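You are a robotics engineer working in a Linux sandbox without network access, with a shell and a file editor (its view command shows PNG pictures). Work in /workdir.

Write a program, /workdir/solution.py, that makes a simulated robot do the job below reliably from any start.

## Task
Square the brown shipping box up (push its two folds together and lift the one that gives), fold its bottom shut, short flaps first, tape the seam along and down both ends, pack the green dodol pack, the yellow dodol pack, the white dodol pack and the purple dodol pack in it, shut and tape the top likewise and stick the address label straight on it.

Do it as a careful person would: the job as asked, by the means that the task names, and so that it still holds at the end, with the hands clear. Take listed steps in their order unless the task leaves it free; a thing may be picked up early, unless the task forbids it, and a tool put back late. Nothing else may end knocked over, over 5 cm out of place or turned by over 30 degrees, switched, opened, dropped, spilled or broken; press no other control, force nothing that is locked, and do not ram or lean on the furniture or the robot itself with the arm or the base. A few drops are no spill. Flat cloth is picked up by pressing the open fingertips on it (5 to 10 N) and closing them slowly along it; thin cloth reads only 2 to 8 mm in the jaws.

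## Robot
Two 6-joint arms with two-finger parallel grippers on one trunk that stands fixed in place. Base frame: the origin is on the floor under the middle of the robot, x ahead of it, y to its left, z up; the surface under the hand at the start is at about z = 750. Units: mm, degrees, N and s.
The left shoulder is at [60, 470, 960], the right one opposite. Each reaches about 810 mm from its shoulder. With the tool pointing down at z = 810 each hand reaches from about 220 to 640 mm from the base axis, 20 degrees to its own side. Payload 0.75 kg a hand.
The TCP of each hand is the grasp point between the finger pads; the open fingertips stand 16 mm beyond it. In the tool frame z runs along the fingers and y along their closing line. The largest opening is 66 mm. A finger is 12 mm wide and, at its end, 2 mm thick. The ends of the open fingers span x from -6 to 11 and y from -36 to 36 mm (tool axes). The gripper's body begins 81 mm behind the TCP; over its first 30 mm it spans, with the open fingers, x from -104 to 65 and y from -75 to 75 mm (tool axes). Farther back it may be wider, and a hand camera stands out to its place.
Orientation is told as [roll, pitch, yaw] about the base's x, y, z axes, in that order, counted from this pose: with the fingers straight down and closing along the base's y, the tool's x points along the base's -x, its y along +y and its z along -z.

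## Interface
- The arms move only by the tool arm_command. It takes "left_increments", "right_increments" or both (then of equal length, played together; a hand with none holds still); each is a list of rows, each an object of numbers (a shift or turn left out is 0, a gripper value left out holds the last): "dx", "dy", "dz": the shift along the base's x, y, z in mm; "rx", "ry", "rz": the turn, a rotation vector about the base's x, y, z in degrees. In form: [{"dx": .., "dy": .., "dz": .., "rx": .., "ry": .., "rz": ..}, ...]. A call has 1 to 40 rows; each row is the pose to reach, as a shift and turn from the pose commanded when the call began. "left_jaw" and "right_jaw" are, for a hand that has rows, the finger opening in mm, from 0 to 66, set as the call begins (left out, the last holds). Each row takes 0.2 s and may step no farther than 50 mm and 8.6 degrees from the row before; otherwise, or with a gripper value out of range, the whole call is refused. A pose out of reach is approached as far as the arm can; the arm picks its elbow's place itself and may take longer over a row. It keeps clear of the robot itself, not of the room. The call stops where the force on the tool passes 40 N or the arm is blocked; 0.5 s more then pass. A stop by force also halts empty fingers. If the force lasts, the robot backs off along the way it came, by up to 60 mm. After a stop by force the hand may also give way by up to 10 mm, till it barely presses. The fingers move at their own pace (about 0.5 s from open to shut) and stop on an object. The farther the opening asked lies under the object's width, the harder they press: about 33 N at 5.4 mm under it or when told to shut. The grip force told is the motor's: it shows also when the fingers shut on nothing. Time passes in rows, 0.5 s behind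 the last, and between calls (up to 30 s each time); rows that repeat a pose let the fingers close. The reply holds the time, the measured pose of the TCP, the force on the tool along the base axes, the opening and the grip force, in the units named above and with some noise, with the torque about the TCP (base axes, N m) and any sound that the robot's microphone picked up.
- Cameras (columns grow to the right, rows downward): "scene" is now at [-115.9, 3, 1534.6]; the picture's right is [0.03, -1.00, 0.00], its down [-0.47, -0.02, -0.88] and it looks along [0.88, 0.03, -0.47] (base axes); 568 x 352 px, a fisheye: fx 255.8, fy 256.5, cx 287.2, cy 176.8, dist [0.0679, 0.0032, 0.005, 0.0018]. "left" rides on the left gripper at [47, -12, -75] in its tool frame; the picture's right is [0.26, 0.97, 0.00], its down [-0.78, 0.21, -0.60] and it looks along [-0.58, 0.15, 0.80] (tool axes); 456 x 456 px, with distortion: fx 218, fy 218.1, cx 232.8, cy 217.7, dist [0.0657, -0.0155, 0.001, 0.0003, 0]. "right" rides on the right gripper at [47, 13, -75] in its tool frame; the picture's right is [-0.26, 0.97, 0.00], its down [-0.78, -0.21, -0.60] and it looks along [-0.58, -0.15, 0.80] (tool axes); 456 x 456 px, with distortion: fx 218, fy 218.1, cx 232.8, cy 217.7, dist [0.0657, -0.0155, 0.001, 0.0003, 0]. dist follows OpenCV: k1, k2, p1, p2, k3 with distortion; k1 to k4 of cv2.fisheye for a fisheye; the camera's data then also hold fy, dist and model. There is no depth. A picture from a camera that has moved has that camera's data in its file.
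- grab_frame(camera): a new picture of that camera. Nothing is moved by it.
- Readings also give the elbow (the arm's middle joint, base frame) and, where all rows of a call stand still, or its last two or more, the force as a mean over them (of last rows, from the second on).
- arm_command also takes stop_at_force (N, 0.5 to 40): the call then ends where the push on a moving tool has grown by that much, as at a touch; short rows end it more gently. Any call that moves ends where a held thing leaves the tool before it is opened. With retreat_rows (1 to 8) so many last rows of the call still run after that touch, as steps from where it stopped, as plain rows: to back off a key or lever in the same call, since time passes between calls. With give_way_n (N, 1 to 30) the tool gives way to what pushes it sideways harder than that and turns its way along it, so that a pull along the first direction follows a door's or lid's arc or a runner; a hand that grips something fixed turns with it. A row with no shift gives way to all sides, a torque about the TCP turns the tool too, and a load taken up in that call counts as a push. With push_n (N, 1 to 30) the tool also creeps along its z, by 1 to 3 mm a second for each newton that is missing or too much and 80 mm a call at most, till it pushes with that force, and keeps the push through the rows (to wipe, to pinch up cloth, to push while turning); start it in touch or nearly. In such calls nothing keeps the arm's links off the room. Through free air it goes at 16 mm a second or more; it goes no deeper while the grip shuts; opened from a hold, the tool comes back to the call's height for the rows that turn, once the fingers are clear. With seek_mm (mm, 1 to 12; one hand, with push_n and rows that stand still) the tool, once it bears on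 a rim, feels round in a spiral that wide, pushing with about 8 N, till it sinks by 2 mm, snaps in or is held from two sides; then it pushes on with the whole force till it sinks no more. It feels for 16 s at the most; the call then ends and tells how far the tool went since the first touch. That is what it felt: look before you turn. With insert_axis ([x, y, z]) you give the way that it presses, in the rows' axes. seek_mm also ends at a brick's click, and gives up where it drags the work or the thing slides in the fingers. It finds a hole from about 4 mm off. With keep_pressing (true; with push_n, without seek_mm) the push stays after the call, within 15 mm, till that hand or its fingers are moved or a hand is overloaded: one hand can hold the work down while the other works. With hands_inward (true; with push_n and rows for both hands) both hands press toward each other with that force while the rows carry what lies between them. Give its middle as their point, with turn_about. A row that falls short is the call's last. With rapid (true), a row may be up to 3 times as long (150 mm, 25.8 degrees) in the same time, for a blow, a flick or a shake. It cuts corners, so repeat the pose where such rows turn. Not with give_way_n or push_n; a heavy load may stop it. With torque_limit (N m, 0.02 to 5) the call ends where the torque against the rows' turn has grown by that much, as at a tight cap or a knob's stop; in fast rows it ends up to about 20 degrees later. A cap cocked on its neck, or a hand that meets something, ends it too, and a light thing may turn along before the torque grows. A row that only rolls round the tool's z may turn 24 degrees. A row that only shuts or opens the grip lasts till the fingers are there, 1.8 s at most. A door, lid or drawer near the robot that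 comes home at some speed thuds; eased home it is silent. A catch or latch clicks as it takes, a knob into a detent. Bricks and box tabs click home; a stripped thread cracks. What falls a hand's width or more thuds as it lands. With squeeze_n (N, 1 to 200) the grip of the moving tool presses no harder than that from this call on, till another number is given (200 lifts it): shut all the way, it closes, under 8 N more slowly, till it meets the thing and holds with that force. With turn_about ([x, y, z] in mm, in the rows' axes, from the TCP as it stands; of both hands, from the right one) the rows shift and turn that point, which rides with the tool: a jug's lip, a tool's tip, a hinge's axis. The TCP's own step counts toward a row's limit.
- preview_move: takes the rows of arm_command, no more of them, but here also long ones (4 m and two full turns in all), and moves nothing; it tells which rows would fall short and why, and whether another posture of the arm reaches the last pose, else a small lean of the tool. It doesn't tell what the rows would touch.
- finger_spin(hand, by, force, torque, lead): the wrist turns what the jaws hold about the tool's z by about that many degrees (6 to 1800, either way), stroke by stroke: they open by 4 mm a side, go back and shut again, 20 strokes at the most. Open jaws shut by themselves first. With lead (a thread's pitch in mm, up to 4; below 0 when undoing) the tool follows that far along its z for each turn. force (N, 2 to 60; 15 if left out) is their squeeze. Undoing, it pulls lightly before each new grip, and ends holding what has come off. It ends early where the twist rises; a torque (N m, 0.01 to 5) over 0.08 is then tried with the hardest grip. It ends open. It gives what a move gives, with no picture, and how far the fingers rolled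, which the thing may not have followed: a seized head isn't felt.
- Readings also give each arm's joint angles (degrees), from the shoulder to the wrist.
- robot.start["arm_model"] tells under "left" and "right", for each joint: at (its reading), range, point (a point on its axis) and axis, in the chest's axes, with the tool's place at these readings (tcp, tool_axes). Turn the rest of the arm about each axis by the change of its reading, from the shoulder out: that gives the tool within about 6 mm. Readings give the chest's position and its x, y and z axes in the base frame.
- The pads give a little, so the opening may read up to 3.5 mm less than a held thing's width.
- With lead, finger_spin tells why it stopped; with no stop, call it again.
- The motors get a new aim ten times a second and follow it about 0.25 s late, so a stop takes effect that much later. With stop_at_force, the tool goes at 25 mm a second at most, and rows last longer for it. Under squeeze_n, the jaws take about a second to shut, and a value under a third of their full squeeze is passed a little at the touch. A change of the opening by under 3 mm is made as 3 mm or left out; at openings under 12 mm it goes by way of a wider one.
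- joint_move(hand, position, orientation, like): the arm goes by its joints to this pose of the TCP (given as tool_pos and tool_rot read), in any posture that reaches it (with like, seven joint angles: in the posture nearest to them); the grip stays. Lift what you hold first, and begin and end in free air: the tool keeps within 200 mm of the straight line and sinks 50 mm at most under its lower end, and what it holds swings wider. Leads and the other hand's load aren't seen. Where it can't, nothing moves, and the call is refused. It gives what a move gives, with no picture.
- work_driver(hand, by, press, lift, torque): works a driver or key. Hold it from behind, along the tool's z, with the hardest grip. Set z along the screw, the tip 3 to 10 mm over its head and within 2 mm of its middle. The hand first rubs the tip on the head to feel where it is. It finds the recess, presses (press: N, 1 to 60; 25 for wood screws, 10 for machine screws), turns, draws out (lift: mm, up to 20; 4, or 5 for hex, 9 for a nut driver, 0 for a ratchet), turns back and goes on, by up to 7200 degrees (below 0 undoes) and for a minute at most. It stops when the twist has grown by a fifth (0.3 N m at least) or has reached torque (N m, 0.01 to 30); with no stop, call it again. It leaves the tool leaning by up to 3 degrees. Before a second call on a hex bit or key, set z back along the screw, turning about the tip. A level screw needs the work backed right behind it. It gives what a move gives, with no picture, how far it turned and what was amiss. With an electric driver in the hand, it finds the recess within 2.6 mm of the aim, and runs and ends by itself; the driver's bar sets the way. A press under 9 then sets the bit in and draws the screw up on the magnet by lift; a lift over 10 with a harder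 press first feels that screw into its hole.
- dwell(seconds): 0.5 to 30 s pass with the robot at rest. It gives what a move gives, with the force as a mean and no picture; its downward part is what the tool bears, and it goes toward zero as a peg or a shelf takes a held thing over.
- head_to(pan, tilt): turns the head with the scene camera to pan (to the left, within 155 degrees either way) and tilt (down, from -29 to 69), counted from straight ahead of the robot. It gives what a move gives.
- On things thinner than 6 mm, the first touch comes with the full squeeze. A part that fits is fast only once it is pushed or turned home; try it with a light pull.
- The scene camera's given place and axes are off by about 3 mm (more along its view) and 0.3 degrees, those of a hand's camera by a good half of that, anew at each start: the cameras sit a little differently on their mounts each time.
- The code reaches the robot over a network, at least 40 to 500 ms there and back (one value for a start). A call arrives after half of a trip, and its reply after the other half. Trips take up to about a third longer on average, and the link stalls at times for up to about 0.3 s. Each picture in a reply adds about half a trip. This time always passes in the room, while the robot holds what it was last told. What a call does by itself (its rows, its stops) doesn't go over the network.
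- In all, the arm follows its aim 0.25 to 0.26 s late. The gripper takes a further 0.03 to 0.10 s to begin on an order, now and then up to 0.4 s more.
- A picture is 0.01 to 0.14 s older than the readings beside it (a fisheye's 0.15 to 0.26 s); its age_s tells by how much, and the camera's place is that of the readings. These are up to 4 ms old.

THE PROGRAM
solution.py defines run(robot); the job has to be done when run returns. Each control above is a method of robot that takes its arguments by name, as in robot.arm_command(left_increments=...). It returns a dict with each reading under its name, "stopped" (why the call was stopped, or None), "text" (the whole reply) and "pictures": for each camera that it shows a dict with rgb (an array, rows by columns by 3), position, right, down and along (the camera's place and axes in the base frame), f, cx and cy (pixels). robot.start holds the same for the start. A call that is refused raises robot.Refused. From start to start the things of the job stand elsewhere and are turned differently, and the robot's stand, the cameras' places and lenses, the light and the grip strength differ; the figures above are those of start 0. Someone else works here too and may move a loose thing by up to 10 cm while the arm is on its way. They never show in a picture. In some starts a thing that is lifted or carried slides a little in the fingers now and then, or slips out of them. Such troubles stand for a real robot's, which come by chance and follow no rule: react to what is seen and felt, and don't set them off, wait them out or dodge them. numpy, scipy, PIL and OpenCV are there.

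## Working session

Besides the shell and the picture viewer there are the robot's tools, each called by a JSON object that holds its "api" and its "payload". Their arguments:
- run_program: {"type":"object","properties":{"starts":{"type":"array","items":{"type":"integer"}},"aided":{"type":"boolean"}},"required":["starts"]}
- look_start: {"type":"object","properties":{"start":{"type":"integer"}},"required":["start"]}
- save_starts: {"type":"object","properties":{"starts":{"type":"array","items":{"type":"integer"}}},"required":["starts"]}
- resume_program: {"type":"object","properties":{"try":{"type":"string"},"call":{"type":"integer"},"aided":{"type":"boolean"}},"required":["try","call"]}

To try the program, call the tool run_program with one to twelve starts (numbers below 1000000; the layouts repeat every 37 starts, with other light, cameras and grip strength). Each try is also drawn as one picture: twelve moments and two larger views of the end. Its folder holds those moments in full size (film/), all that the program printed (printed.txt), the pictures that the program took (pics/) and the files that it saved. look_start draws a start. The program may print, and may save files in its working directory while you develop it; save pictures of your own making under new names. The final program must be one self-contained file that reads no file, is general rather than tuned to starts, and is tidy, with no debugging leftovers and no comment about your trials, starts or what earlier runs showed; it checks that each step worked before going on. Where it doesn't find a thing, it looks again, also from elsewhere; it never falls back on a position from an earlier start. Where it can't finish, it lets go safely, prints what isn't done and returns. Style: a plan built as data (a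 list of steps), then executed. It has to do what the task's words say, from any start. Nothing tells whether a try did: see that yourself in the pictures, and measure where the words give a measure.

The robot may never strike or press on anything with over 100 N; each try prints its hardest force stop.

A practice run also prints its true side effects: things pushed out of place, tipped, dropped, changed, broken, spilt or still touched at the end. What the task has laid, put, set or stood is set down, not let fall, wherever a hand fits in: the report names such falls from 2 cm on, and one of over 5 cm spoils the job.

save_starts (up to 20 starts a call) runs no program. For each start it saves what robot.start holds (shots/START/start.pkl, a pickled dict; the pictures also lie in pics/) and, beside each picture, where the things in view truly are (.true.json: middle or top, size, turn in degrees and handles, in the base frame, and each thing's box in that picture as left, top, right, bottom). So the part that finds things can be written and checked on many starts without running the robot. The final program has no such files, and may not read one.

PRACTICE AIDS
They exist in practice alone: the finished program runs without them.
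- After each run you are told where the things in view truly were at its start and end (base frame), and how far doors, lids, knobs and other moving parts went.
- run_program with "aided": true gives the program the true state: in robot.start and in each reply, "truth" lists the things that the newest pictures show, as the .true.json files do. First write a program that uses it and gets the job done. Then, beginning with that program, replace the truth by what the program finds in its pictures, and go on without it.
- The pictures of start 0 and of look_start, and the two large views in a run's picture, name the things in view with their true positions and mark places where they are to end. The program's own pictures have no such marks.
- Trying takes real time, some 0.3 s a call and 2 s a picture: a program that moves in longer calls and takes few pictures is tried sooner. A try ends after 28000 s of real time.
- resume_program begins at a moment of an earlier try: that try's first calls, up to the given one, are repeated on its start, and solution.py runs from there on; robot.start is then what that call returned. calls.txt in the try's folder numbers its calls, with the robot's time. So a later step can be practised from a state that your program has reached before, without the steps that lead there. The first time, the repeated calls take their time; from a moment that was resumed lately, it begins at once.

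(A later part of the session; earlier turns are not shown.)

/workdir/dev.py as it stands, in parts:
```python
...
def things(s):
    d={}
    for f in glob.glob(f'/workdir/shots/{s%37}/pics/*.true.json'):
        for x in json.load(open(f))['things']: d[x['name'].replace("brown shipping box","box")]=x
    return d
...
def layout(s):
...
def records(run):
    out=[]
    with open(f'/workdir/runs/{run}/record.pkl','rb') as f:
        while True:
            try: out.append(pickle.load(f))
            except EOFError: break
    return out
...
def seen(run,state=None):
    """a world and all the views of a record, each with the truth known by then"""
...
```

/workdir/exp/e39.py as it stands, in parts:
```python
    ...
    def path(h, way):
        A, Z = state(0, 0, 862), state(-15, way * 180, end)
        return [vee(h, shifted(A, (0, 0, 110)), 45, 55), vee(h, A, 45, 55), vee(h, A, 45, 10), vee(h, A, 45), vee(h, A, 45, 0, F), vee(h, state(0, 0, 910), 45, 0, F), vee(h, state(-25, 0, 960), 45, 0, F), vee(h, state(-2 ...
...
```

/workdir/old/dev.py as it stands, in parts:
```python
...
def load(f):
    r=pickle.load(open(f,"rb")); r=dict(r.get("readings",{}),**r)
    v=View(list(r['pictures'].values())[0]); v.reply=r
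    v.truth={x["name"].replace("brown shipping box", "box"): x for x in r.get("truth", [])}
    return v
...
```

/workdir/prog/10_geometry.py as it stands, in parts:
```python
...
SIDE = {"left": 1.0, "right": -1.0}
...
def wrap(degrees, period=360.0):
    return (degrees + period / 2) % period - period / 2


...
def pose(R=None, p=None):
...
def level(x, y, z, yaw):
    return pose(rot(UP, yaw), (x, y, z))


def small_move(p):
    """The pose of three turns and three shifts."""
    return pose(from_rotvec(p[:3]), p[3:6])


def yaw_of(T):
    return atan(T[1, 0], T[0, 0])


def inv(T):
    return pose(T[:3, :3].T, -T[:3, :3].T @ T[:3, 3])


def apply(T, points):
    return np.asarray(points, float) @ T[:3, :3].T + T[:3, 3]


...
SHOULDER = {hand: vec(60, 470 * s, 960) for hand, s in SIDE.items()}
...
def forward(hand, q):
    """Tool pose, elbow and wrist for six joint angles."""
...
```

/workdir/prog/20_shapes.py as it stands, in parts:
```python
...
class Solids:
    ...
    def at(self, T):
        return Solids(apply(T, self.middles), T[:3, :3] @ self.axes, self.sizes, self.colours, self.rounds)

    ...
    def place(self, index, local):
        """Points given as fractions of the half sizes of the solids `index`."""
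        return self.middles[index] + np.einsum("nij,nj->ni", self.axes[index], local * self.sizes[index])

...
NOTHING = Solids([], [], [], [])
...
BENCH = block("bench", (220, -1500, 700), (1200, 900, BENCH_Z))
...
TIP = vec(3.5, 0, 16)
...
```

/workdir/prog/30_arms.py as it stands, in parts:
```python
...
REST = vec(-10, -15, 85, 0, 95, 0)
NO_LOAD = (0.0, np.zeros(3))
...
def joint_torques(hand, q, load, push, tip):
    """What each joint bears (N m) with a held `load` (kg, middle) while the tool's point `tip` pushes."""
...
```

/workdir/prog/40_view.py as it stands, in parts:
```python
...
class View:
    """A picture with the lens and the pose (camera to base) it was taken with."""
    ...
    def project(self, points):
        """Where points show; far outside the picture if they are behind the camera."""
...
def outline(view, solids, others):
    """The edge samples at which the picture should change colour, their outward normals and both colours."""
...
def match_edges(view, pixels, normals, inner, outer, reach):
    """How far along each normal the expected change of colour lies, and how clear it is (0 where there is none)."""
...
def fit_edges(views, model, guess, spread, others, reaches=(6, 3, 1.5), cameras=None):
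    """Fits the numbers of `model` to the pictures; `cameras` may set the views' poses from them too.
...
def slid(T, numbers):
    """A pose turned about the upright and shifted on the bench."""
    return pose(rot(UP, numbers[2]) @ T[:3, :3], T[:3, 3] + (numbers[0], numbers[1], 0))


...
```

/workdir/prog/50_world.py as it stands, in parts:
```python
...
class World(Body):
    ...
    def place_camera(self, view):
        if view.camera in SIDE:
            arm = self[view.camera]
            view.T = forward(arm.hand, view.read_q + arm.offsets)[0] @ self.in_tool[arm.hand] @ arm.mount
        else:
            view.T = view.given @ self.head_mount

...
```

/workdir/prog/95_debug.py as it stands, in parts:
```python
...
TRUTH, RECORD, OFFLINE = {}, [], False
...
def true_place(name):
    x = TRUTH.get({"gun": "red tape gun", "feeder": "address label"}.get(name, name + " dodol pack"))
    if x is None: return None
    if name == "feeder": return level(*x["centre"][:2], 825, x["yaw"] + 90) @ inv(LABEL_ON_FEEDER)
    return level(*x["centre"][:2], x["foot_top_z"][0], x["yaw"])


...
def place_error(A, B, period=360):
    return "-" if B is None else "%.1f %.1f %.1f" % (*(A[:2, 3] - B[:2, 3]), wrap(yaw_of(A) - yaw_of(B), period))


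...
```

View /workdir/v/a.png

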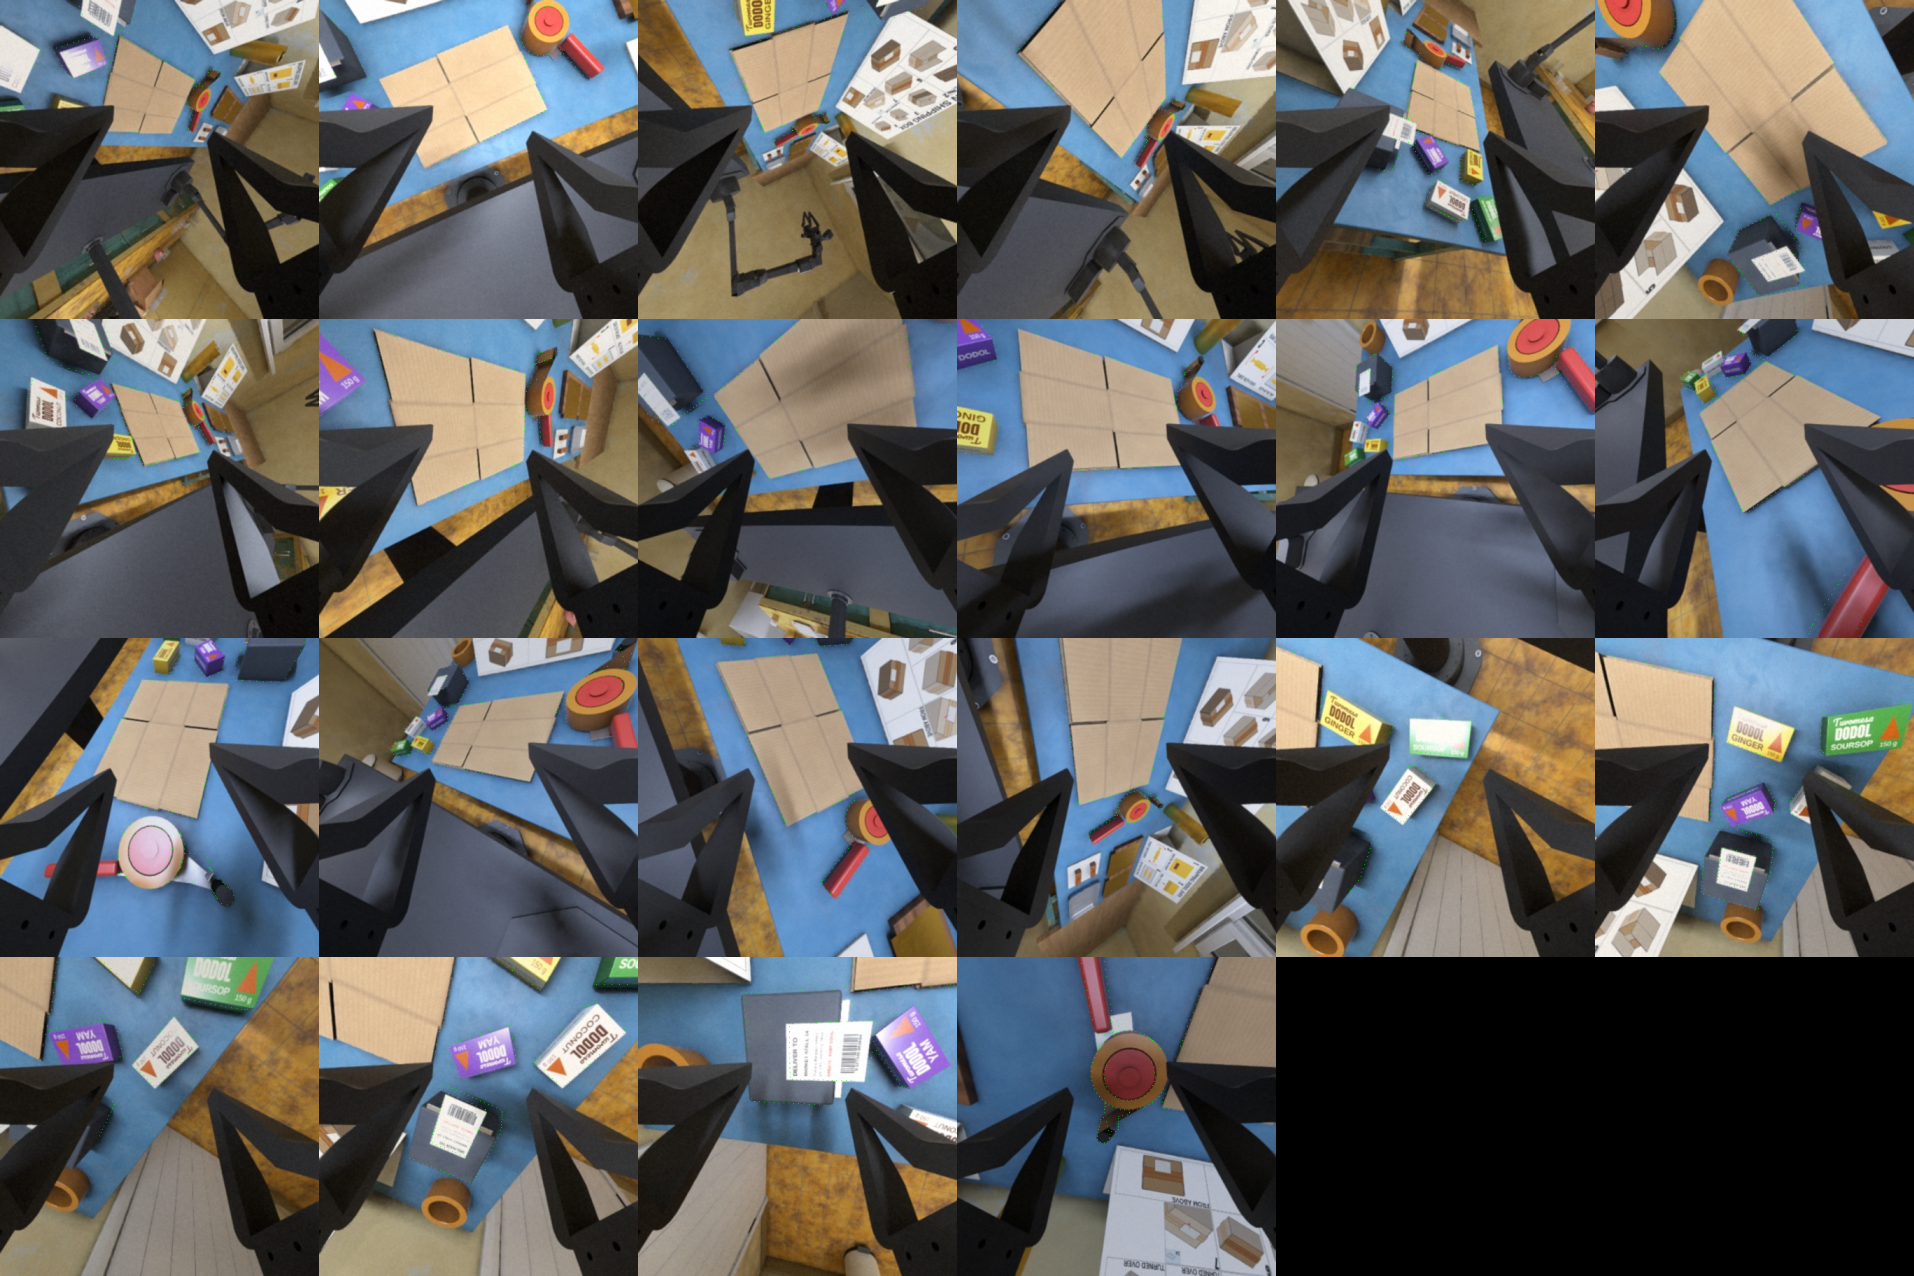

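```bash
cd /workdir && cat > exp/c2.py <<'E'
import sys; sys.path.insert(0,'/workdir')
from dev import *
for s in (20,36,23,6):
    run=f'059_start{s}'
    w,views=seen(run,1)
    L=layout(s); cal=views[1:19]
    shape=w.box.shape(); place=w.box.place
    def cameras(numbers):
        w.head_mount = small_move(numbers[3:9])
        for arm, own in zip(w.arms.values(), (numbers[9:21], numbers[21:])):
            arm.offsets, arm.mount = own[:6], small_move(own[6:])
        for view in views: w.place_camera(view)
    np.set_printoptions(precision=2)
    for tag,P,sp,reach in (('free',place,(10,10,2),(40,20,10,5,2.5,1.5)),('long',place,(10,10,2),(40,20,10,5,5,2.5,2.5,2.5,1.5,1.5,1.5,1.5)),('true',L['flat'],(.3,.3,.1),(40,20,10,5,5,2.5,2.5,2.5,1.5,1.5,1.5,1.5))):
        spread = np.r_[sp, 0.3, 0.3, 0.3, 3, 3, 6, [1, 1, 1, 1.5, 1.5, 1.5, 0.17, 0.17, 0.17, 1.7, 1.7, 3.5] * 2]
        n,c=fit_edges(cal,lambda p: shape.at(slid(P,p)),np.zeros(33),spread,w.things('box')+BENCH,reach,cameras)
        print(s,tag,place_error(slid(P,n),L['flat']),'fit %.3f'%(c[:,1].sum()/c[:,0].sum()),'head',n[3:9],'\n   L',n[9:21],'\n   R',n[21:])
        if tag!='free': print('   ',(c[:,1]/c[:,0]).round(2))
E
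python3 exp/c2.py
```

```text
20 free 5.0 -7.5 -1.2 fit 0.918 head [ 0.34  0.29  0.58  3.33  0.01 10.68] 
   L [ 0.19  0.48 -0.88  1.76 -2.68  2.14 -0.03 -0.06 -0.07 -0.76 -0.11 -2.17] 
   R [-1.18 -0.07  0.11  0.44  0.34  2.04 -0.11  0.05  0.04  2.53  0.88 -1.76]
20 long 4.9 -7.5 -1.2 fit 0.922 head [ 0.32  0.3   0.58  3.3  -0.24 10.41] 
   L [ 0.2   0.48 -0.87  1.76 -2.68  2.15 -0.03 -0.06 -0.07 -0.71 -0.07 -2.27] 
   R [-1.17 -0.07  0.12  0.45  0.34  2.04 -0.11  0.05  0.04  2.49  0.89 -1.78]
    [0.95 0.9  0.94 0.92 0.86 0.81 0.92 0.78 0.99 0.88 0.89 0.96 0.93 0.88 0.99 0.96 0.95 0.95]
20 true -0.1 -0.8 -0.4 fit 0.857 head [ 0.23 -0.04  0.    3.17  2.81  6.74] 
   L [  0.28   1.16  -0.9    1.6   -2.64   3.16   0.08  -0.03  -0.07  -0.29   4.65 -11.06] 
   R [-0.31 -0.11  0.13  0.45  0.28  2.06 -0.16  0.05  0.04  2.58  0.08 -1.86]
    [0.96 0.69 0.8  0.78 0.92 0.46 0.81 0.18 1.   0.85 0.96 0.94 0.93 0.88 0.94 0.95 1.   0.96]
36 free -1.9 2.9 -0.5 fit 0.952 head [-0.07  0.27  0.53  0.22  3.53  1.68] 
   L [ 1.09  0.36 -0.42 -3.02  0.45  2.25 -0.12 -0.07 -0.09  0.05 -0.64 -1.42] 
   R [-0.49 -0.13 -0.03  2.23  0.78 -0.26 -0.15  0.01 -0.03  2.52 -0.76  1.41]
36 long -1.8 2.8 -0.4 fit 0.963 head [-0.07  0.27  0.51  0.26  3.55  1.6 ] 
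   L [ 1.08  0.34 -0.4  -3.03  0.44  2.25 -0.1  -0.07 -0.09  0.04 -0.61 -1.22] 
   R [-0.49 -0.25  0.07  2.22  0.76 -0.3  -0.18  0.01 -0.03  2.56 -1.3   1.24]
    [0.96 0.97 0.99 0.97 0.94 0.93 0.86 0.97 0.97 1.   0.99 1.   0.93 0.97 0.97 1.   0.96 0.96]
36 true -0.3 0.4 -0.3 fit 0.950 head [-0.04  0.32  0.36  1.54  2.91  3.35] 
   L [ 1.06  0.25 -0.42 -3.02  0.39  2.31 -0.04 -0.09 -0.11  0.07 -1.31  1.7 ] 
   R [-0.76 -0.28  0.05  2.19  0.75 -0.72 -0.1  -0.04 -0.07  2.68 -0.99  2.27]
    [0.96 0.97 0.99 0.97 0.94 0.88 0.79 0.96 0.96 1.   0.96 0.84 0.99 0.98 0.94 1.   0.96 0.96]
23 free -2.4 -3.2 -1.0 fit 0.921 head [0.04 0.42 0.43 1.09 5.5  1.71] 
   L [ 0.55  0.08 -0.12 -0.11 -1.13  3.18 -0.23  0.04 -0.01 -1.48  1.55 -4.83] 
   R [-1.02 -0.21  0.11  1.57  1.41 -0.12 -0.12 -0.02 -0.03  0.61 -3.12  1.07]
23 long -2.2 -2.9 -0.9 fit 0.909 head [0.05 0.4  0.44 1.08 5.67 1.64] 
   L [ 0.54  0.1  -0.13 -0.11 -1.12  3.18 -0.23  0.03 -0.02 -1.34  1.56 -5.02] 
   R [-0.99 -0.23  0.11  1.57  1.4  -0.14 -0.13  0.02  0.01  0.17 -3.29  1.  ]
    [0.94 0.86 0.88 0.94 0.89 0.93 0.9  0.92 0.96 0.93 1.   0.91 0.92 0.93 0.65 0.94 0.87 0.93]
23 true -1.3 -0.3 -0.4 fit 0.900 head [0.   0.25 0.05 1.33 5.88 1.39] 
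   L [ 0.39  0.11 -0.11 -0.13 -1.06  3.55 -0.17 -0.08 -0.11 -0.92  2.75 -5.42] 
   R [-0.65 -0.42  0.16  1.51  1.33 -0.34 -0.21  0.03  0.02 -0.37 -4.34  1.66]
    [0.94 0.87 0.91 0.92 0.85 0.86 0.9  0.91 0.96 0.93 1.   0.93 0.92 0.77 0.69 0.94 0.91 0.94]
6 free -3.0 -1.9 0.5 fit 0.857 head [ 0.16  0.05 -0.02 -0.73  5.78 -3.58] 
   L [ 0.77 -0.19  0.19 -1.63 -0.02  2.41 -0.26 -0.09 -0.1  -0.75 -0.15  1.58] 
   R [ 0.81 -0.62  0.87 -2.45  0.05  1.35  0.04  0.11  0.09  0.94 -0.24 -4.07]
6 long -2.9 -1.9 0.5 fit 0.856 head [ 0.16  0.06 -0.01 -0.84  5.71 -3.61] 
   L [ 0.77 -0.19  0.19 -1.64 -0.02  2.4  -0.27 -0.09 -0.1  -0.78 -0.21  1.57] 
   R [ 0.8  -0.62  0.87 -2.45  0.05  1.35  0.04  0.11  0.09  0.96 -0.19 -4.06]
    [0.89 0.82 0.83 0.84 0.84 0.84 0.76 0.87 0.91 0.89 0.79 0.9  0.84 0.98 0.69 0.79 1.   0.88]
6 true -1.6 -0.7 0.3 fit 0.851 head [ 0.21  0.02  0.11 -1.64  5.45 -2.73] 
   L [ 0.65 -0.17  0.19 -1.64 -0.01  2.17 -0.32 -0.04 -0.06 -0.93 -0.35  1.08] 
   R [ 0.87 -0.71  0.83 -2.46  0.05  1.58 -0.02  0.12  0.1   1.29 -1.34 -3.38]
    [0.89 0.81 0.85 0.84 0.85 0.85 0.77 0.85 0.91 0.89 0.8  0.89 0.78 0.97 0.61 0.8  1.   0.89]
```

```bash
cd /workdir && cat > exp/c3.py <<'E'
# per-view camera poses against the true layout; matches are frozen and saved
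import sys; sys.path.insert(0,'/workdir')
from dev import *
out={}
for s in (20,36,23,6):
    run=f'059_start{s}'
    w,views=seen(run,2)
    L=layout(s); T=views[-1].truth
    places=dict(w.places,flat=w.box.place); shapes=dict(w.shapes,flat=w.box.shape())
    TRUTH.update(T)
    tr={n:(L['flat'] if n=='flat' else true_place(n)) for n in places}
    names=list(places); S=NOTHING; owner=[]
    for n in names: S=S+shapes[n].at(places[n]); owner+=[n]*len(shapes[n].colours)
    owner=np.array(owner); M=[]
    for v in views[1:]:
        T0=v.T
        def cam(p): v.T=T0@small_move(p)
        p,c=fit_edges([v],lambda p:S,np.zeros(6),(1,1,1,5,5,5),BENCH,(4,2,1.5),cam); cam(p)
        index,local,pixels,normals,inner,outer=outline(v,S,BENCH)
        shift,cl=match_edges(v,pixels,normals,inner,outer,2)
        k=cl>0.15
        P=S.place(index,local)[k]; own=owner[index][k]
        loc=np.array([apply(inv(places[n]),x) for n,x in zip(own,P)])
        M.append(dict(camera=v.camera,given=v.given,q=getattr(v,'read_q',None),f=v.f,c=v.c,dist=v.dist,fisheye=v.fisheye,own=own,loc=loc,target=(pixels+normals*shift[:,None])[k],normals=normals[k],cl=cl[k],call=v.call,outer=outer[k],inner=inner[k]))
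    out[s]=dict(M=M,places=places,true=tr,in_tool=w.in_tool)
    print(s,[len(m['own']) for m in M])
pickle.dump(out,open('/tmp/c3.pkl','wb'))
E
python3 exp/c3.py
cat > exp/c4.py <<'E'
import sys; sys.path.insert(0,'/workdir')
from dev import *
D=pickle.load(open('/tmp/c3.pkl','rb'))
np.set_printoptions(precision=2)
def view_of(m):
    v=View.__new__(View); v.f,v.c,v.dist,v.fisheye=m['f'].copy(),m['c'].copy(),m['dist'],m['fisheye']; return v
def fit(s,extra,fixed,show=True,use=None):
    d=D[s]; names=[n for n in d['places'] if use is None or n in use]
    base={}
    for n in names:
        t=d['true'][n]; P=d['places'][n]
        base[n]=level(*t[:2,3],750,yaw_of(P)+wrap(yaw_of(t)-yaw_of(P),180))
    groups={'head':[.3,.3,.3,3,3,6]}
    for n in names: groups[n]=[.4,.4,.4] if fixed and n!='gun' else [10,10,2]
    for h in SIDE:
        groups[h+'off']=[1,1,1,1.5,1.5,1.5]; groups[h+'mount']=[.17,.17,.17,1.7,1.7,3.5]
        for k,x in extra.items():
            if k not in('size',): groups[h+k]=x
    if 'size' in extra: groups['size']=extra['size']
    keys=list(groups); sp=np.concatenate([groups[k] for k in keys]); cut=np.cumsum([len(groups[k]) for k in keys])[:-1]
    def res(x,split=False):
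        g=dict(zip(keys,np.split(x*sp,cut))); R=[]
        P={n:slid(base[n],g[n]) for n in names}
        for m in d['M']:
            v=view_of(m); h=m['camera']
            if h=='scene': v.T=m['given']@small_move(g['head'])
            else:
                q=m['q']+g[h+'off']
                tq=joint_torques(h,m['q'],NO_LOAD,np.zeros(3),TIP)
                if 'flex' in extra: q=q+g[h+'flex']*tq
                if 'play' in extra: q=q+g[h+'play']*np.tanh(tq/0.05)
                if 'gain' in extra: q=q+g[h+'gain']*(q-REST)/100
                T=forward(h,q)[0]
                if 'base' in extra: T=pose(None,SHOULDER[h])@small_move(g[h+'base'])@pose(None,-SHOULDER[h])@T
                v.T=T@d['in_tool'][h]@small_move(g[h+'mount'])
                if 'lens' in extra: v.f*=1+g[h+'lens'][0]/100; v.c+=g[h+'lens'][1:]
            X3=np.zeros_like(m['loc']); k=np.isin(m['own'],names)
            for n in names:
                i=m['own']==n; loc=m['loc'][i]
                if n=='flat' and 'size' in extra: loc=loc*(1+g['size'][0]/190,1+g['size'][1]/129,1)+(0,0,g['size'][2])
                X3[i]=apply(P[n],loc)
            r=((v.project(X3)-m['target'])*m['normals']).sum(1)[k]
            R.append(r)
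        if split: return R,g,P
        r=np.concatenate(R)
        return np.r_[np.sign(r)*np.sqrt(np.log1p((r/0.5)**2)),x]
    x=np.zeros(len(sp))
    f=least_squares(lambda x:np.r_[np.concatenate(res(x,True)[0])/3,x],x,max_nfev=5)
    f=least_squares(res,f.x,max_nfev=14)
    R,g,P=res(f.x,True)
    print(s,list(extra),'fixed' if fixed else 'free','cost %.0f'%f.cost,'n',len(f.fun),'med %.2f'%np.median(np.abs(np.concatenate(R))),*[n[0]+' '+place_error(P[n],base[n]) for n in names],sep=' | ')
    if show:
        for k in keys:
            if k not in names and k!='head': print('    ',k,g[k])
    return R,g
if __name__=='__main__':
    for s in D:
        fit(s,{},False,False); fit(s,{},True,True)
E
time python3 exp/c4.py
```

```text
20 [562, 145, 162, 131, 105, 186, 160, 152, 134, 120, 134, 159, 142, 178, 163, 127, 118, 563, 114, 262, 109, 211, 167, 102]
36 [541, 171, 148, 117, 95, 124, 176, 195, 181, 155, 108, 164, 155, 144, 115, 123, 91, 542, 195, 174, 201, 144, 211, 97]
23 [507, 122, 129, 109, 112, 195, 177, 159, 150, 113, 144, 133, 107, 125, 98, 102, 111, 506, 176, 118, 105, 149, 187, 100]
6 [534, 113, 110, 96, 121, 100, 221, 176, 107, 173, 117, 109, 195, 105, 112, 164, 101, 534, 189, 136, 100, 137, 197, 122]
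20 | [] | free | cost 1378 | n | 4457 | med 0.31 | f 8.1 -10.0 -1.0 | g 0.7 -5.2 -1.9 | g 9.8 -4.3 -1.2 | p 8.8 -7.7 -0.5 | y 8.9 -5.2 -0.9 | w 10.5 -5.9 -0.7 | f 4.2 -6.9 -1.3
20 | [] | fixed | cost 2534 | n | 4457 | med 0.41 | f 3.1 -4.2 -0.4 | g -1.2 -0.3 -1.5 | g 3.4 -0.5 -0.3 | p 3.3 -2.9 0.3 | y 3.4 -0.9 -0.2 | w 4.3 -1.1 -0.3 | f 0.5 -2.0 -1.0
     leftoff [ 0.14  0.01  0.19  1.74 -2.84  2.18]
     leftmount [-0.21 -0.13 -0.16  2.63  0.03 -5.72]
     rightoff [-0.48 -0.06  0.11  0.49  0.34  2.45]
     rightmount [-0.23  0.13  0.12  2.18 -0.48 -2.27]
36 | [] | free | cost 1228 | n | 4418 | med 0.30 | f -1.0 1.6 -0.5 | g -0.5 3.8 -0.5 | g -1.2 3.0 -0.3 | p -0.7 2.8 -0.4 | y -0.9 2.4 -0.4 | w -0.8 2.2 -0.3 | f -1.5 2.5 -0.6
36 | [] | fixed | cost 1314 | n | 4418 | med 0.30 | f -0.9 0.5 -0.5 | g -0.4 2.6 -0.5 | g -0.8 2.0 -0.2 | p -0.4 1.7 -0.4 | y -0.6 1.5 -0.3 | w -0.6 1.2 -0.2 | f -1.2 1.3 -0.6
     leftoff [ 1.11  0.32 -0.44 -2.99  0.4   2.12]
     leftmount [-0.05 -0.08 -0.1   0.35 -1.16  0.06]
     rightoff [-0.7  -0.08 -0.1   2.21  0.79 -0.4 ]
     rightmount [-0.08  0.12  0.07  1.17 -0.15  1.74]
23 | [] | free | cost 1207 | n | 3985 | med 0.29 | f 0.8 -5.7 -0.9 | g -4.8 -3.4 0.4 | g 1.1 -2.3 -0.2 | p 1.0 -3.4 0.1 | y 0.3 -2.5 -0.2 | w 1.3 -4.2 -0.4 | f -1.7 -3.5 -0.8
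23 | [] | fixed | cost 1383 | n | 3985 | med 0.31 | f 0.7 -3.7 -0.6 | g -3.9 -0.9 0.5 | g 1.2 -0.8 -0.2 | p 1.1 -1.7 -0.0 | y 0.4 -0.9 -0.2 | w 1.2 -2.6 -0.2 | f -1.4 -1.5 -0.8
     leftoff [ 0.41 -0.02  0.02 -0.12 -1.1   3.29]
     leftmount [-0.13  0.02 -0.02 -1.53  2.06 -3.51]
     rightoff [-0.85 -0.33  0.12  1.51  1.34 -0.24]
     rightmount [-0.19  0.02  0.01 -0.15 -3.8   1.48]
6 | [] | free | cost 1256 | n | 4120 | med 0.30 | f -2.6 -1.5 -0.4 | g -3.2 0.2 -1.1 | g -2.6 0.1 0.1 | p -2.5 -0.9 0.0 | y -2.8 -0.8 -0.5 | w -2.4 -0.3 -0.4 | f -3.5 -0.8 0.2
6 | [] | fixed | cost 1354 | n | 4120 | med 0.31 | f -1.7 -0.6 -0.2 | g -2.1 0.3 -1.1 | g -1.6 0.5 0.1 | p -1.4 -0.3 0.1 | y -1.7 -0.4 -0.4 | w -1.4 0.2 -0.2 | f -2.3 -0.5 0.2
     leftoff [ 0.71 -0.1   0.13 -1.65 -0.    2.05]
     leftmount [-0.31  0.03  0.01 -1.75  0.52 -0.25]
     rightoff [ 0.92 -0.43  0.62 -2.46  0.12  1.67]
     rightmount [-0.1   0.25  0.21 -0.08 -1.15 -4.28]
real	1m2.030s
user	1m16.691s
sys	0m0.129s
```

```bash
cd /workdir && cat > exp/c5.py <<'E'
import sys; sys.path.insert(0,'/workdir'); sys.path.insert(0,'/workdir/exp')
from c4 import *
s=int(sys.argv[1])
for e in ({'flex':[.01,.2,.2,1,1,1]},{'play':[.01,.01,.01,.5,.5,.5]},{'gain':[1]*6},{'base':[.5,.5,.01,5,5,5]},{'lens':[1,2,2]},{'size':[2,2,2]}):
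    R,g=fit(s,e,True,False)
    for k in g:
        if k.endswith(list(e)[0]): print('     ',k,g[k])
E
export OMP_NUM_THREADS=1 OPENBLAS_NUM_THREADS=1; (python3 exp/c5.py 20 > /tmp/a.txt & python3 exp/c5.py 23 > /tmp/b.txt; wait); cat /tmp/a.txt /tmp/b.txt
```

```text
20 | ['flex'] | fixed | cost 2032 | n | 4469 | med 0.37 | f 2.1 -4.3 -0.5 | g -1.0 0.7 -1.4 | g 2.8 -0.1 -0.4 | p 2.5 -1.7 0.3 | y 2.9 0.1 -0.2 | w 3.7 -0.9 -0.2 | f 0.2 -0.9 -1.0
      leftflex [-0.    0.13 -0.18  0.83  1.14  0.69]
      rightflex [ 0.   -0.01 -0.03 -0.22 -0.13 -1.49]
20 | ['play'] | fixed | cost 2440 | n | 4469 | med 0.40 | f 2.8 -4.0 -0.5 | g -1.5 0.3 -1.4 | g 3.2 -0.1 -0.2 | p 2.9 -2.3 0.3 | y 3.0 -0.3 -0.2 | w 3.9 -1.0 -0.2 | f 0.2 -1.4 -1.0
      leftplay [0.   0.05 0.   0.24 0.15 0.08]
      rightplay [ 0.   -0.01  0.   -0.06 -0.01 -0.16]
20 | ['gain'] | fixed | cost 1869 | n | 4469 | med 0.37 | f 2.7 -2.8 -0.3 | g -1.4 0.8 -1.3 | g 1.8 0.1 -0.3 | p 2.8 -1.4 0.4 | y 2.5 0.3 -0.2 | w 2.9 0.0 0.1 | f -0.3 -0.9 -1.0
      leftgain [ 1.48  1.75  0.51 -0.36  0.57  0.03]
      rightgain [-0.03  0.34  0.29  0.2   0.14 -0.04]
20 | ['base'] | fixed | cost 1318 | n | 4469 | med 0.29 | f -0.4 -0.4 -0.0 | g 0.9 2.4 -0.9 | g -0.6 0.4 -0.2 | p 0.3 -0.4 0.3 | y 0.6 0.0 0.1 | w 0.2 0.6 0.3 | f 0.0 -0.1 -0.4
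      leftbase [  0.    -0.07   0.   -13.59   1.1    1.75]
      rightbase [ 0.17 -0.25 -0.    1.46 -0.11 -0.86]
20 | ['lens'] | fixed | cost 2432 | n | 4463 | med 0.40 | f 2.9 -4.1 -0.1 | g -1.3 0.2 -1.4 | g 3.2 -0.4 -0.2 | p 2.9 -2.7 0.4 | y 3.1 -0.6 -0.2 | w 4.2 -1.3 -0.2 | f 0.2 -1.7 -1.0
      leftlens [-1.3   0.06 -2.64]
      rightlens [-0.96 -0.99 -0.31]
20 | ['size'] | fixed | cost 2517 | n | 4460 | med 0.42 | f 3.0 -4.4 -0.3 | g -1.3 0.2 -1.5 | g 3.6 -0.6 -0.3 | p 3.3 -3.0 0.3 | y 3.5 -1.0 -0.4 | w 4.5 -1.4 -0.3 | f 0.4 -1.9 -1.0
      size [-0.07 -0.41  0.02]
23 | ['flex'] | fixed | cost 1319 | n | 3997 | med 0.30 | f 0.6 -3.1 -0.5 | g -3.3 -0.6 0.6 | g 1.0 -0.4 -0.2 | p 1.0 -1.2 -0.1 | y 0.3 -0.5 -0.2 | w 1.0 -2.1 -0.2 | f -1.1 -1.1 -0.7
      leftflex [ 0.    0.04 -0.08  0.14  0.14  1.16]
      rightflex [ 0.   -0.01  0.04  0.1   0.01 -0.62]
23 | ['play'] | fixed | cost 1360 | n | 3997 | med 0.30 | f 0.9 -3.5 -0.6 | g -3.8 -0.8 0.5 | g 1.3 -0.7 -0.2 | p 1.3 -1.6 0.1 | y 0.6 -0.9 -0.2 | w 1.4 -2.4 -0.2 | f -1.1 -1.4 -0.8
      leftplay [ 0.   -0.   -0.    0.02  0.02  0.03]
      rightplay [-0.   -0.    0.    0.02  0.05 -0.08]
23 | ['gain'] | fixed | cost 1230 | n | 3997 | med 0.28 | f 0.8 -2.3 -0.5 | g -3.1 -1.1 0.5 | g 0.5 0.3 0.0 | p 0.6 -0.4 0.1 | y -0.4 -0.0 -0.2 | w 0.9 -1.0 -0.2 | f -1.5 -0.8 -0.7
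      leftgain [ 0.51  0.46  0.13  0.03  0.22 -0.01]
      rightgain [ 0.28  0.02  0.1   0.01 -0.17 -0.03]
23 | ['base'] | fixed | cost 1171 | n | 3997 | med 0.28 | f 0.3 -0.5 -0.2 | g -0.0 1.1 1.0 | g 0.0 0.3 0.3 | p 0.1 0.4 0.4 | y -0.2 -0.1 0.2 | w -0.2 -0.0 0.0 | f 0.1 -0.1 -0.3
      leftbase [ 0.25  0.36 -0.   -4.36 -0.22  1.68]
      rightbase [-0.11  0.13 -0.    3.08  0.36 -0.35]
23 | ['lens'] | fixed | cost 1367 | n | 3991 | med 0.30 | f 0.7 -3.6 -0.6 | g -3.8 -0.7 0.6 | g 1.2 -0.8 -0.2 | p 1.1 -1.6 -0.0 | y 0.4 -0.9 -0.2 | w 1.2 -2.5 -0.2 | f -1.4 -1.3 -0.7
      leftlens [-0.28 -0.4  -0.28]
      rightlens [ 0.41 -0.05  0.08]
23 | ['size'] | fixed | cost 1377 | n | 3988 | med 0.31 | f 0.6 -3.7 -0.6 | g -3.7 -0.7 0.5 | g 1.2 -0.9 -0.2 | p 1.1 -1.7 -0.0 | y 0.3 -1.0 -0.2 | w 1.1 -2.6 -0.2 | f -1.4 -1.3 -0.8
      size [-0.33 -0.26  0.33]
```

```bash
cd /workdir && cat > exp/c6.py <<'E'
import sys; sys.path.insert(0,'/workdir')
from dev import *
np.set_printoptions(precision=2)
for s in (20,23,6,36):
    log=records(f'059_start{s}'); r=log[0][2]
    print(s,r['chest position'],[r['arm_model'][h]['joints'][0]['point'] if 'joints' in r['arm_model'][h] else None for h in SIDE])
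    if s==20: print(r['arm_model']['left'])
    for h in SIDE:
        E=[];F=[]
        for n,a,r in log:
            if h+'_elbow' in r:
                q=np.delete(r[h+'_joint angles'],2); T,e,w=forward(h,q); E.append(r[h+'_elbow']-e); F.append(r[h+'_tool_pos']-T[:3,3])
        print('  ',h,np.mean(E,0),np.std(E,0),np.mean(F,0),np.std(F,0))
E
python3 exp/c6.py
```

```text
20 [0.1, 0.0, 960.1] [None, None]
{'at': [18.22, 9.11, 0.0, 82.04, 0.01, 89.57, 18.17], 'range': [[-175.0, 175.0], [-104.0, 70.0], [0.0, 0.0], [2.0, 178.0], [-175.0, 175.0], [-105.0, 126.0], [-175.0, 175.0]], 'point': [[60.0, 470.0, -48.0], [60.0, 470.0, 0.0], [60.0, 470.0, 0.0], [161.0, 436.8, 286.8], [350.9, 374.3, 282.8], [445.9, 343.0, 280.8], [444.6, 343.4, 176.0]], 'axis': [[0.0, 0.0, -1.0], [0.3126, 0.9499, 0.0], [0.0, 0.0, 0.0], [0.3126, 0.9499, 0.0], [-0.9497, 0.3126, 0.0201], [0.3126, 0.9499, -0.0003], [0.012, -0.0037, 0.9999]], 'slides': [False, False, False, False, False, False, False], 'tcp': [443.6, 343.7, 81.0], 'tool_axes': [[-0.9999, 0.0, 0.0112], [0.0, 1.0, 0.0037], [-0.0112, 0.0037, -0.9999]]}
   left [-0.42  0.05 -0.03] [0.34 0.34 0.24] [-0.3   0.14  0.08] [0.22 0.19 0.26]
   right [-0.3  -0.06 -0.06] [0.28 0.32 0.31] [-0.28 -0.14  0.1 ] [0.19 0.29 0.29]
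23 [-0.0, 0.2, 960.1] [None, None]
   left [-0.36  0.05  0.11] [0.34 0.32 0.32] [-0.25  0.13  0.2 ] [0.25 0.31 0.31]
   right [-0.31 -0.01 -0.02] [0.28 0.32 0.33] [-0.33 -0.05  0.03] [0.22 0.31 0.33]
6 [0.2, -0.1, 960.0] [None, None]
   left [-0.34  0.16  0.05] [0.34 0.44 0.34] [-0.25  0.18  0.19] [0.27 0.27 0.4 ]
   right [-0.36 -0.04  0.03] [0.38 0.32 0.29] [-0.36 -0.08  0.03] [0.26 0.29 0.28]
36 [0.0, 0.1, 959.9] [None, None]
   left [-0.34  0.23  0.09] [0.44 0.41 0.37] [-0.32  0.    0.22] [0.22 0.28 0.37]
   right [-0.31 -0.14 -0.15] [0.39 0.36 0.21] [-0.33 -0.01  0.02] [0.19 0.26 0.27]
```

```bash
cd /workdir && cat > exp/c5.py <<'E'
import sys; sys.path.insert(0,'/workdir'); sys.path.insert(0,'/workdir/exp')
from c4 import *
B=[.001,.001,.001,8,8,8]
for s in map(int,sys.argv[1:]):
  for e in ({'base':B},{'base':[.5,.5,.01,8,8,8]},{'base':B,'flex':[.01,.2,.2,1,1,1]},{'base':B,'gain':[1]*6},{'base':B,'lens':[1,2,2]}):
    R,g=fit(s,e,True,False)
    for k in g:
        if k.endswith(list(e)[-1]): print('     ',k,g[k])
    if e=={'base':B}:
        r=records(f'059_start{s}')[0][2]
        for h in SIDE:
            q=np.delete(r[h+'_joint angles'],2)
            print('      off',g[h+'off'],'mount',g[h+'mount'],'tool shift at start',forward(h,q+g[h+'off'])[0][:3,3]-forward(h,q)[0][:3,3])
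E
export OMP_NUM_THREADS=1 OPENBLAS_NUM_THREADS=1; (python3 exp/c5.py 20 6 > /tmp/a.txt & python3 exp/c5.py 23 36 > /tmp/b.txt; wait); cat /tmp/a.txt /tmp/b.txt | cut -c1-170
```

```text
20 | ['base'] | fixed | cost 1334 | n | 4469 | med 0.30 | f -0.4 -0.4 -0.0 | g 1.1 2.5 -0.9 | g -0.6 0.4 -0.2 | p 0.3 -0.3 0.3 | y 0.5 0.0 0.1 | w 0.2 0.6 0.3 | f 0.0 -0.
      leftbase [  0.    -0.     0.   -13.45   1.01   2.08]
      rightbase [ 0.   -0.   -0.    2.08  0.59  1.13]
      off [-0.7   0.47 -0.7   1.75 -2.78  2.01] mount [-0.13 -0.08 -0.09  0.09 -0.99 -1.83] tool shift at start [11.94 -4.93  0.55]
      off [-0.16  0.08  0.08  0.47  0.32  2.26] mount [-0.21  0.06  0.05  2.61  0.04 -1.75] tool shift at start [-0.93 -1.   -1.14]
20 | ['base'] | fixed | cost 1316 | n | 4469 | med 0.29 | f -0.5 -0.4 0.0 | g 0.9 2.4 -0.9 | g -0.6 0.4 -0.2 | p 0.3 -0.4 0.3 | y 0.6 0.0 0.1 | w 0.2 0.6 0.3 | f 0.1 -0.1
      leftbase [  0.    -0.07   0.   -13.64   1.06   1.75]
      rightbase [ 0.17 -0.25 -0.    1.52 -0.15 -0.87]
20 | ['base', 'flex'] | fixed | cost 1243 | n | 4481 | med 0.28 | f -0.3 -0.5 0.1 | g 1.1 2.4 -0.9 | g -0.7 0.4 -0.1 | p 0.3 -0.3 0.4 | y 0.5 0.1 0.1 | w 0.3 0.5 0.3 | f 
      leftflex [-0.    0.01 -0.2   0.11  0.32  0.85]
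      rightflex [-0.   -0.01 -0.04 -0.21 -0.15 -0.69]
20 | ['base', 'gain'] | fixed | cost 1287 | n | 4481 | med 0.29 | f -0.3 -0.5 -0.0 | g 1.2 2.3 -0.7 | g -0.7 0.4 -0.2 | p 0.3 -0.3 0.3 | y 0.5 0.0 0.1 | w 0.2 0.6 0.3 | f
      leftgain [ 0.    0.38  0.09 -0.06 -0.09  0.01]
      rightgain [-0.09 -0.09  0.11  0.   -0.03 -0.03]
20 | ['base', 'lens'] | fixed | cost 1315 | n | 4475 | med 0.30 | f -0.4 -0.4 -0.0 | g 1.1 2.6 -0.9 | g -0.6 0.4 -0.2 | p 0.3 -0.3 0.3 | y 0.6 -0.0 0.1 | w 0.2 0.6 0.3 | 
      leftlens [ 0.25 -0.04  0.46]
      rightlens [-0.55 -0.49 -0.69]
6 | ['base'] | fixed | cost 1165 | n | 4132 | med 0.28 | f -0.1 -0.2 -0.2 | g 1.2 1.5 -0.9 | g -0.2 0.3 0.3 | p 0.2 -0.1 0.2 | y 0.1 -0.3 -0.2 | w -0.1 0.3 -0.1 | f 0.2 -
      leftbase [ 0.    0.   -0.    1.26 -1.08  0.17]
      rightbase [-0.   -0.    0.    4.02  2.28  3.09]
      off [ 0.59 -0.1   0.18 -1.65  0.01  2.08] mount [-0.29  0.03  0.01 -1.71  0.7  -0.42] tool shift at start [ 0.32  1.15 -0.01]
      off [ 0.78 -0.    0.7  -2.42 -0.03  1.47] mount [ 0.02  0.2   0.17  0.13  0.21 -4.22] tool shift at start [-0.42 -3.91 -3.41]
6 | ['base'] | fixed | cost 1099 | n | 4132 | med 0.26 | f 0.2 -0.2 -0.2 | g 1.1 1.5 -0.9 | g -0.5 0.3 0.3 | p 0.3 -0.1 0.3 | y 0.0 -0.4 -0.3 | w -0.1 0.4 -0.1 | f 0.1 -0
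      leftbase [ 0.29  0.44 -0.    1.95 -1.41  1.77]
      rightbase [-0.14 -0.35  0.    3.18  1.54  1.32]
6 | ['base', 'flex'] | fixed | cost 1100 | n | 4144 | med 0.25 | f -0.1 -0.3 -0.2 | g 1.2 1.5 -0.9 | g -0.4 0.2 0.3 | p 0.3 -0.0 0.3 | y 0.1 -0.3 -0.2 | w -0.1 0.4 -0.1 |
      leftflex [0.   0.01 0.01 0.3  0.15 0.77]
      rightflex [ 0.   -0.02  0.08 -0.   -0.43 -0.33]
6 | ['base', 'gain'] | fixed | cost 1126 | n | 4144 | med 0.27 | f -0.1 -0.2 -0.2 | g 1.1 1.3 -1.0 | g -0.3 0.2 0.3 | p 0.3 -0.1 0.2 | y 0.1 -0.3 -0.3 | w -0.1 0.3 -0.1 |
      leftgain [ 0.04 -0.03 -0.09 -0.17 -0.1   0.05]
      rightgain [ 0.16 -0.06  0.15 -0.25  0.01  0.01]
6 | ['base', 'lens'] | fixed | cost 1154 | n | 4138 | med 0.27 | f -0.2 -0.3 -0.2 | g 1.2 1.6 -1.0 | g -0.3 0.2 0.3 | p 0.2 -0.0 0.3 | y 0.1 -0.3 -0.3 | w -0.1 0.3 -0.1 |
      leftlens [-0.06  0.26 -0.25]
      rightlens [ 0.13  0.19 -0.91]
23 | ['base'] | fixed | cost 1198 | n | 3997 | med 0.29 | f 0.2 -0.5 -0.3 | g -0.1 1.1 0.9 | g 0.0 0.3 0.3 | p 0.1 0.4 0.4 | y -0.1 -0.0 0.3 | w -0.2 -0.1 0.0 | f 0.1 -0.
      leftbase [ 0.    0.    0.   -4.82  0.28  0.74]
      rightbase [-0.    0.   -0.    2.78  0.16 -1.27]
      off [ 0.04  0.08 -0.1  -0.09 -1.14  3.3 ] mount [-0.2   0.02 -0.02 -1.72  1.21 -3.21] tool shift at start [ 2.39 -3.59 -0.19]
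      off [-0.62 -0.41  0.15  1.53  1.4  -0.38] mount [-0.01 -0.04 -0.04  0.43 -2.21  1.29] tool shift at start [-5.18 -3.02  2.21]
23 | ['base'] | fixed | cost 1171 | n | 3997 | med 0.28 | f 0.3 -0.4 -0.2 | g 0.0 1.1 1.0 | g -0.0 0.3 0.3 | p 0.1 0.4 0.5 | y -0.2 -0.1 0.2 | w -0.2 -0.0 0.0 | f 0.1 -0.
      leftbase [ 0.25  0.36 -0.   -4.4  -0.25  1.68]
      rightbase [-0.11  0.13 -0.    3.11  0.34 -0.35]
23 | ['base', 'flex'] | fixed | cost 1176 | n | 4009 | med 0.28 | f 0.2 -0.5 -0.3 | g -0.4 1.3 0.9 | g -0.0 0.3 0.2 | p 0.1 0.4 0.5 | y -0.1 -0.0 0.3 | w -0.2 -0.1 0.1 | 
      leftflex [0.   0.01 0.02 0.12 0.08 0.96]
      rightflex [ 0.    0.02  0.08  0.29 -0.01  0.68]
23 | ['base', 'gain'] | fixed | cost 1157 | n | 4009 | med 0.27 | f 0.4 -0.5 -0.2 | g 0.0 0.3 0.8 | g -0.1 0.3 0.2 | p 0.1 0.4 0.5 | y -0.3 -0.0 0.3 | w -0.2 -0.0 0.1 | f
      leftgain [ 0.28  0.25  0.08  0.02  0.09 -0.  ]
      rightgain [ 0.33  0.2   0.08 -0.05 -0.06 -0.05]
23 | ['base', 'lens'] | fixed | cost 1188 | n | 4003 | med 0.28 | f 0.2 -0.5 -0.3 | g -0.2 1.1 0.9 | g -0.0 0.2 0.2 | p 0.1 0.4 0.4 | y -0.1 -0.1 0.3 | w -0.2 -0.1 0.1 | 
      leftlens [-0.15 -0.26 -0.23]
      rightlens [ 0.21 -0.24 -0.75]
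36 | ['base'] | fixed | cost 1214 | n | 4430 | med 0.29 | f -0.1 -0.4 -0.4 | g 1.9 1.4 -0.2 | g -0.5 0.2 -0.1 | p 0.3 0.4 -0.2 | y 0.0 -0.2 -0.3 | w -0.0 -0.2 -0.1 | f 0.
      leftbase [ 0.    0.   -0.   -0.36 -3.58 -0.63]
      rightbase [ 0.    0.   -0.    1.81 -1.93 -1.4 ]
      off [ 0.91  0.28 -0.36 -2.98  0.45  2.13] mount [-0.09 -0.03 -0.06 -0.01 -1.2  -0.83] tool shift at start [ 1.48  1.35 -0.39]
      off [-0.58 -0.31 -0.03  2.19  0.82 -0.43] mount [-0.06  0.12  0.07  1.01  0.07  1.67] tool shift at start [-4.57  2.18  2.34]
36 | ['base'] | fixed | cost 1155 | n | 4430 | med 0.27 | f 0.1 -0.4 -0.3 | g 2.0 0.9 -0.0 | g -0.6 0.4 -0.0 | p 0.3 0.4 -0.2 | y -0.0 -0.2 -0.3 | w -0.0 -0.2 -0.2 | f 0.
      leftbase [ 0.31  0.28 -0.   -0.25 -3.84  0.03]
      rightbase [ 0.17  0.38 -0.    2.99 -1.89  0.62]
36 | ['base', 'flex'] | fixed | cost 1191 | n | 4442 | med 0.29 | f -0.0 -0.4 -0.3 | g 2.0 1.4 -0.2 | g -0.5 0.3 -0.1 | p 0.3 0.4 -0.3 | y -0.0 -0.3 -0.4 | w 0.0 -0.2 -0.
      leftflex [ 0.    0.02 -0.1   0.07  0.09 -1.31]
      rightflex [ 0.    0.01 -0.04  0.28  0.27  0.95]
36 | ['base', 'gain'] | fixed | cost 1188 | n | 4442 | med 0.28 | f 0.2 -0.4 -0.3 | g 1.9 1.4 -0.2 | g -0.6 0.5 -0.0 | p 0.3 0.3 -0.2 | y -0.1 -0.3 -0.3 | w -0.0 -0.2 -0.
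      leftgain [ 0.22  0.29  0.13 -0.07  0.03  0.01]
      rightgain [ 0.19  0.26  0.06  0.01  0.14 -0.01]
36 | ['base', 'lens'] | fixed | cost 1187 | n | 4436 | med 0.28 | f -0.0 -0.3 -0.3 | g 1.7 1.4 -0.1 | g -0.5 0.3 -0.0 | p 0.3 0.4 -0.2 | y 0.0 -0.2 -0.4 | w 0.0 -0.2 -0.2
      leftlens [ 0.37 -0.41 -0.28]
      rightlens [ 0.58 -0.12 -0.02]
```

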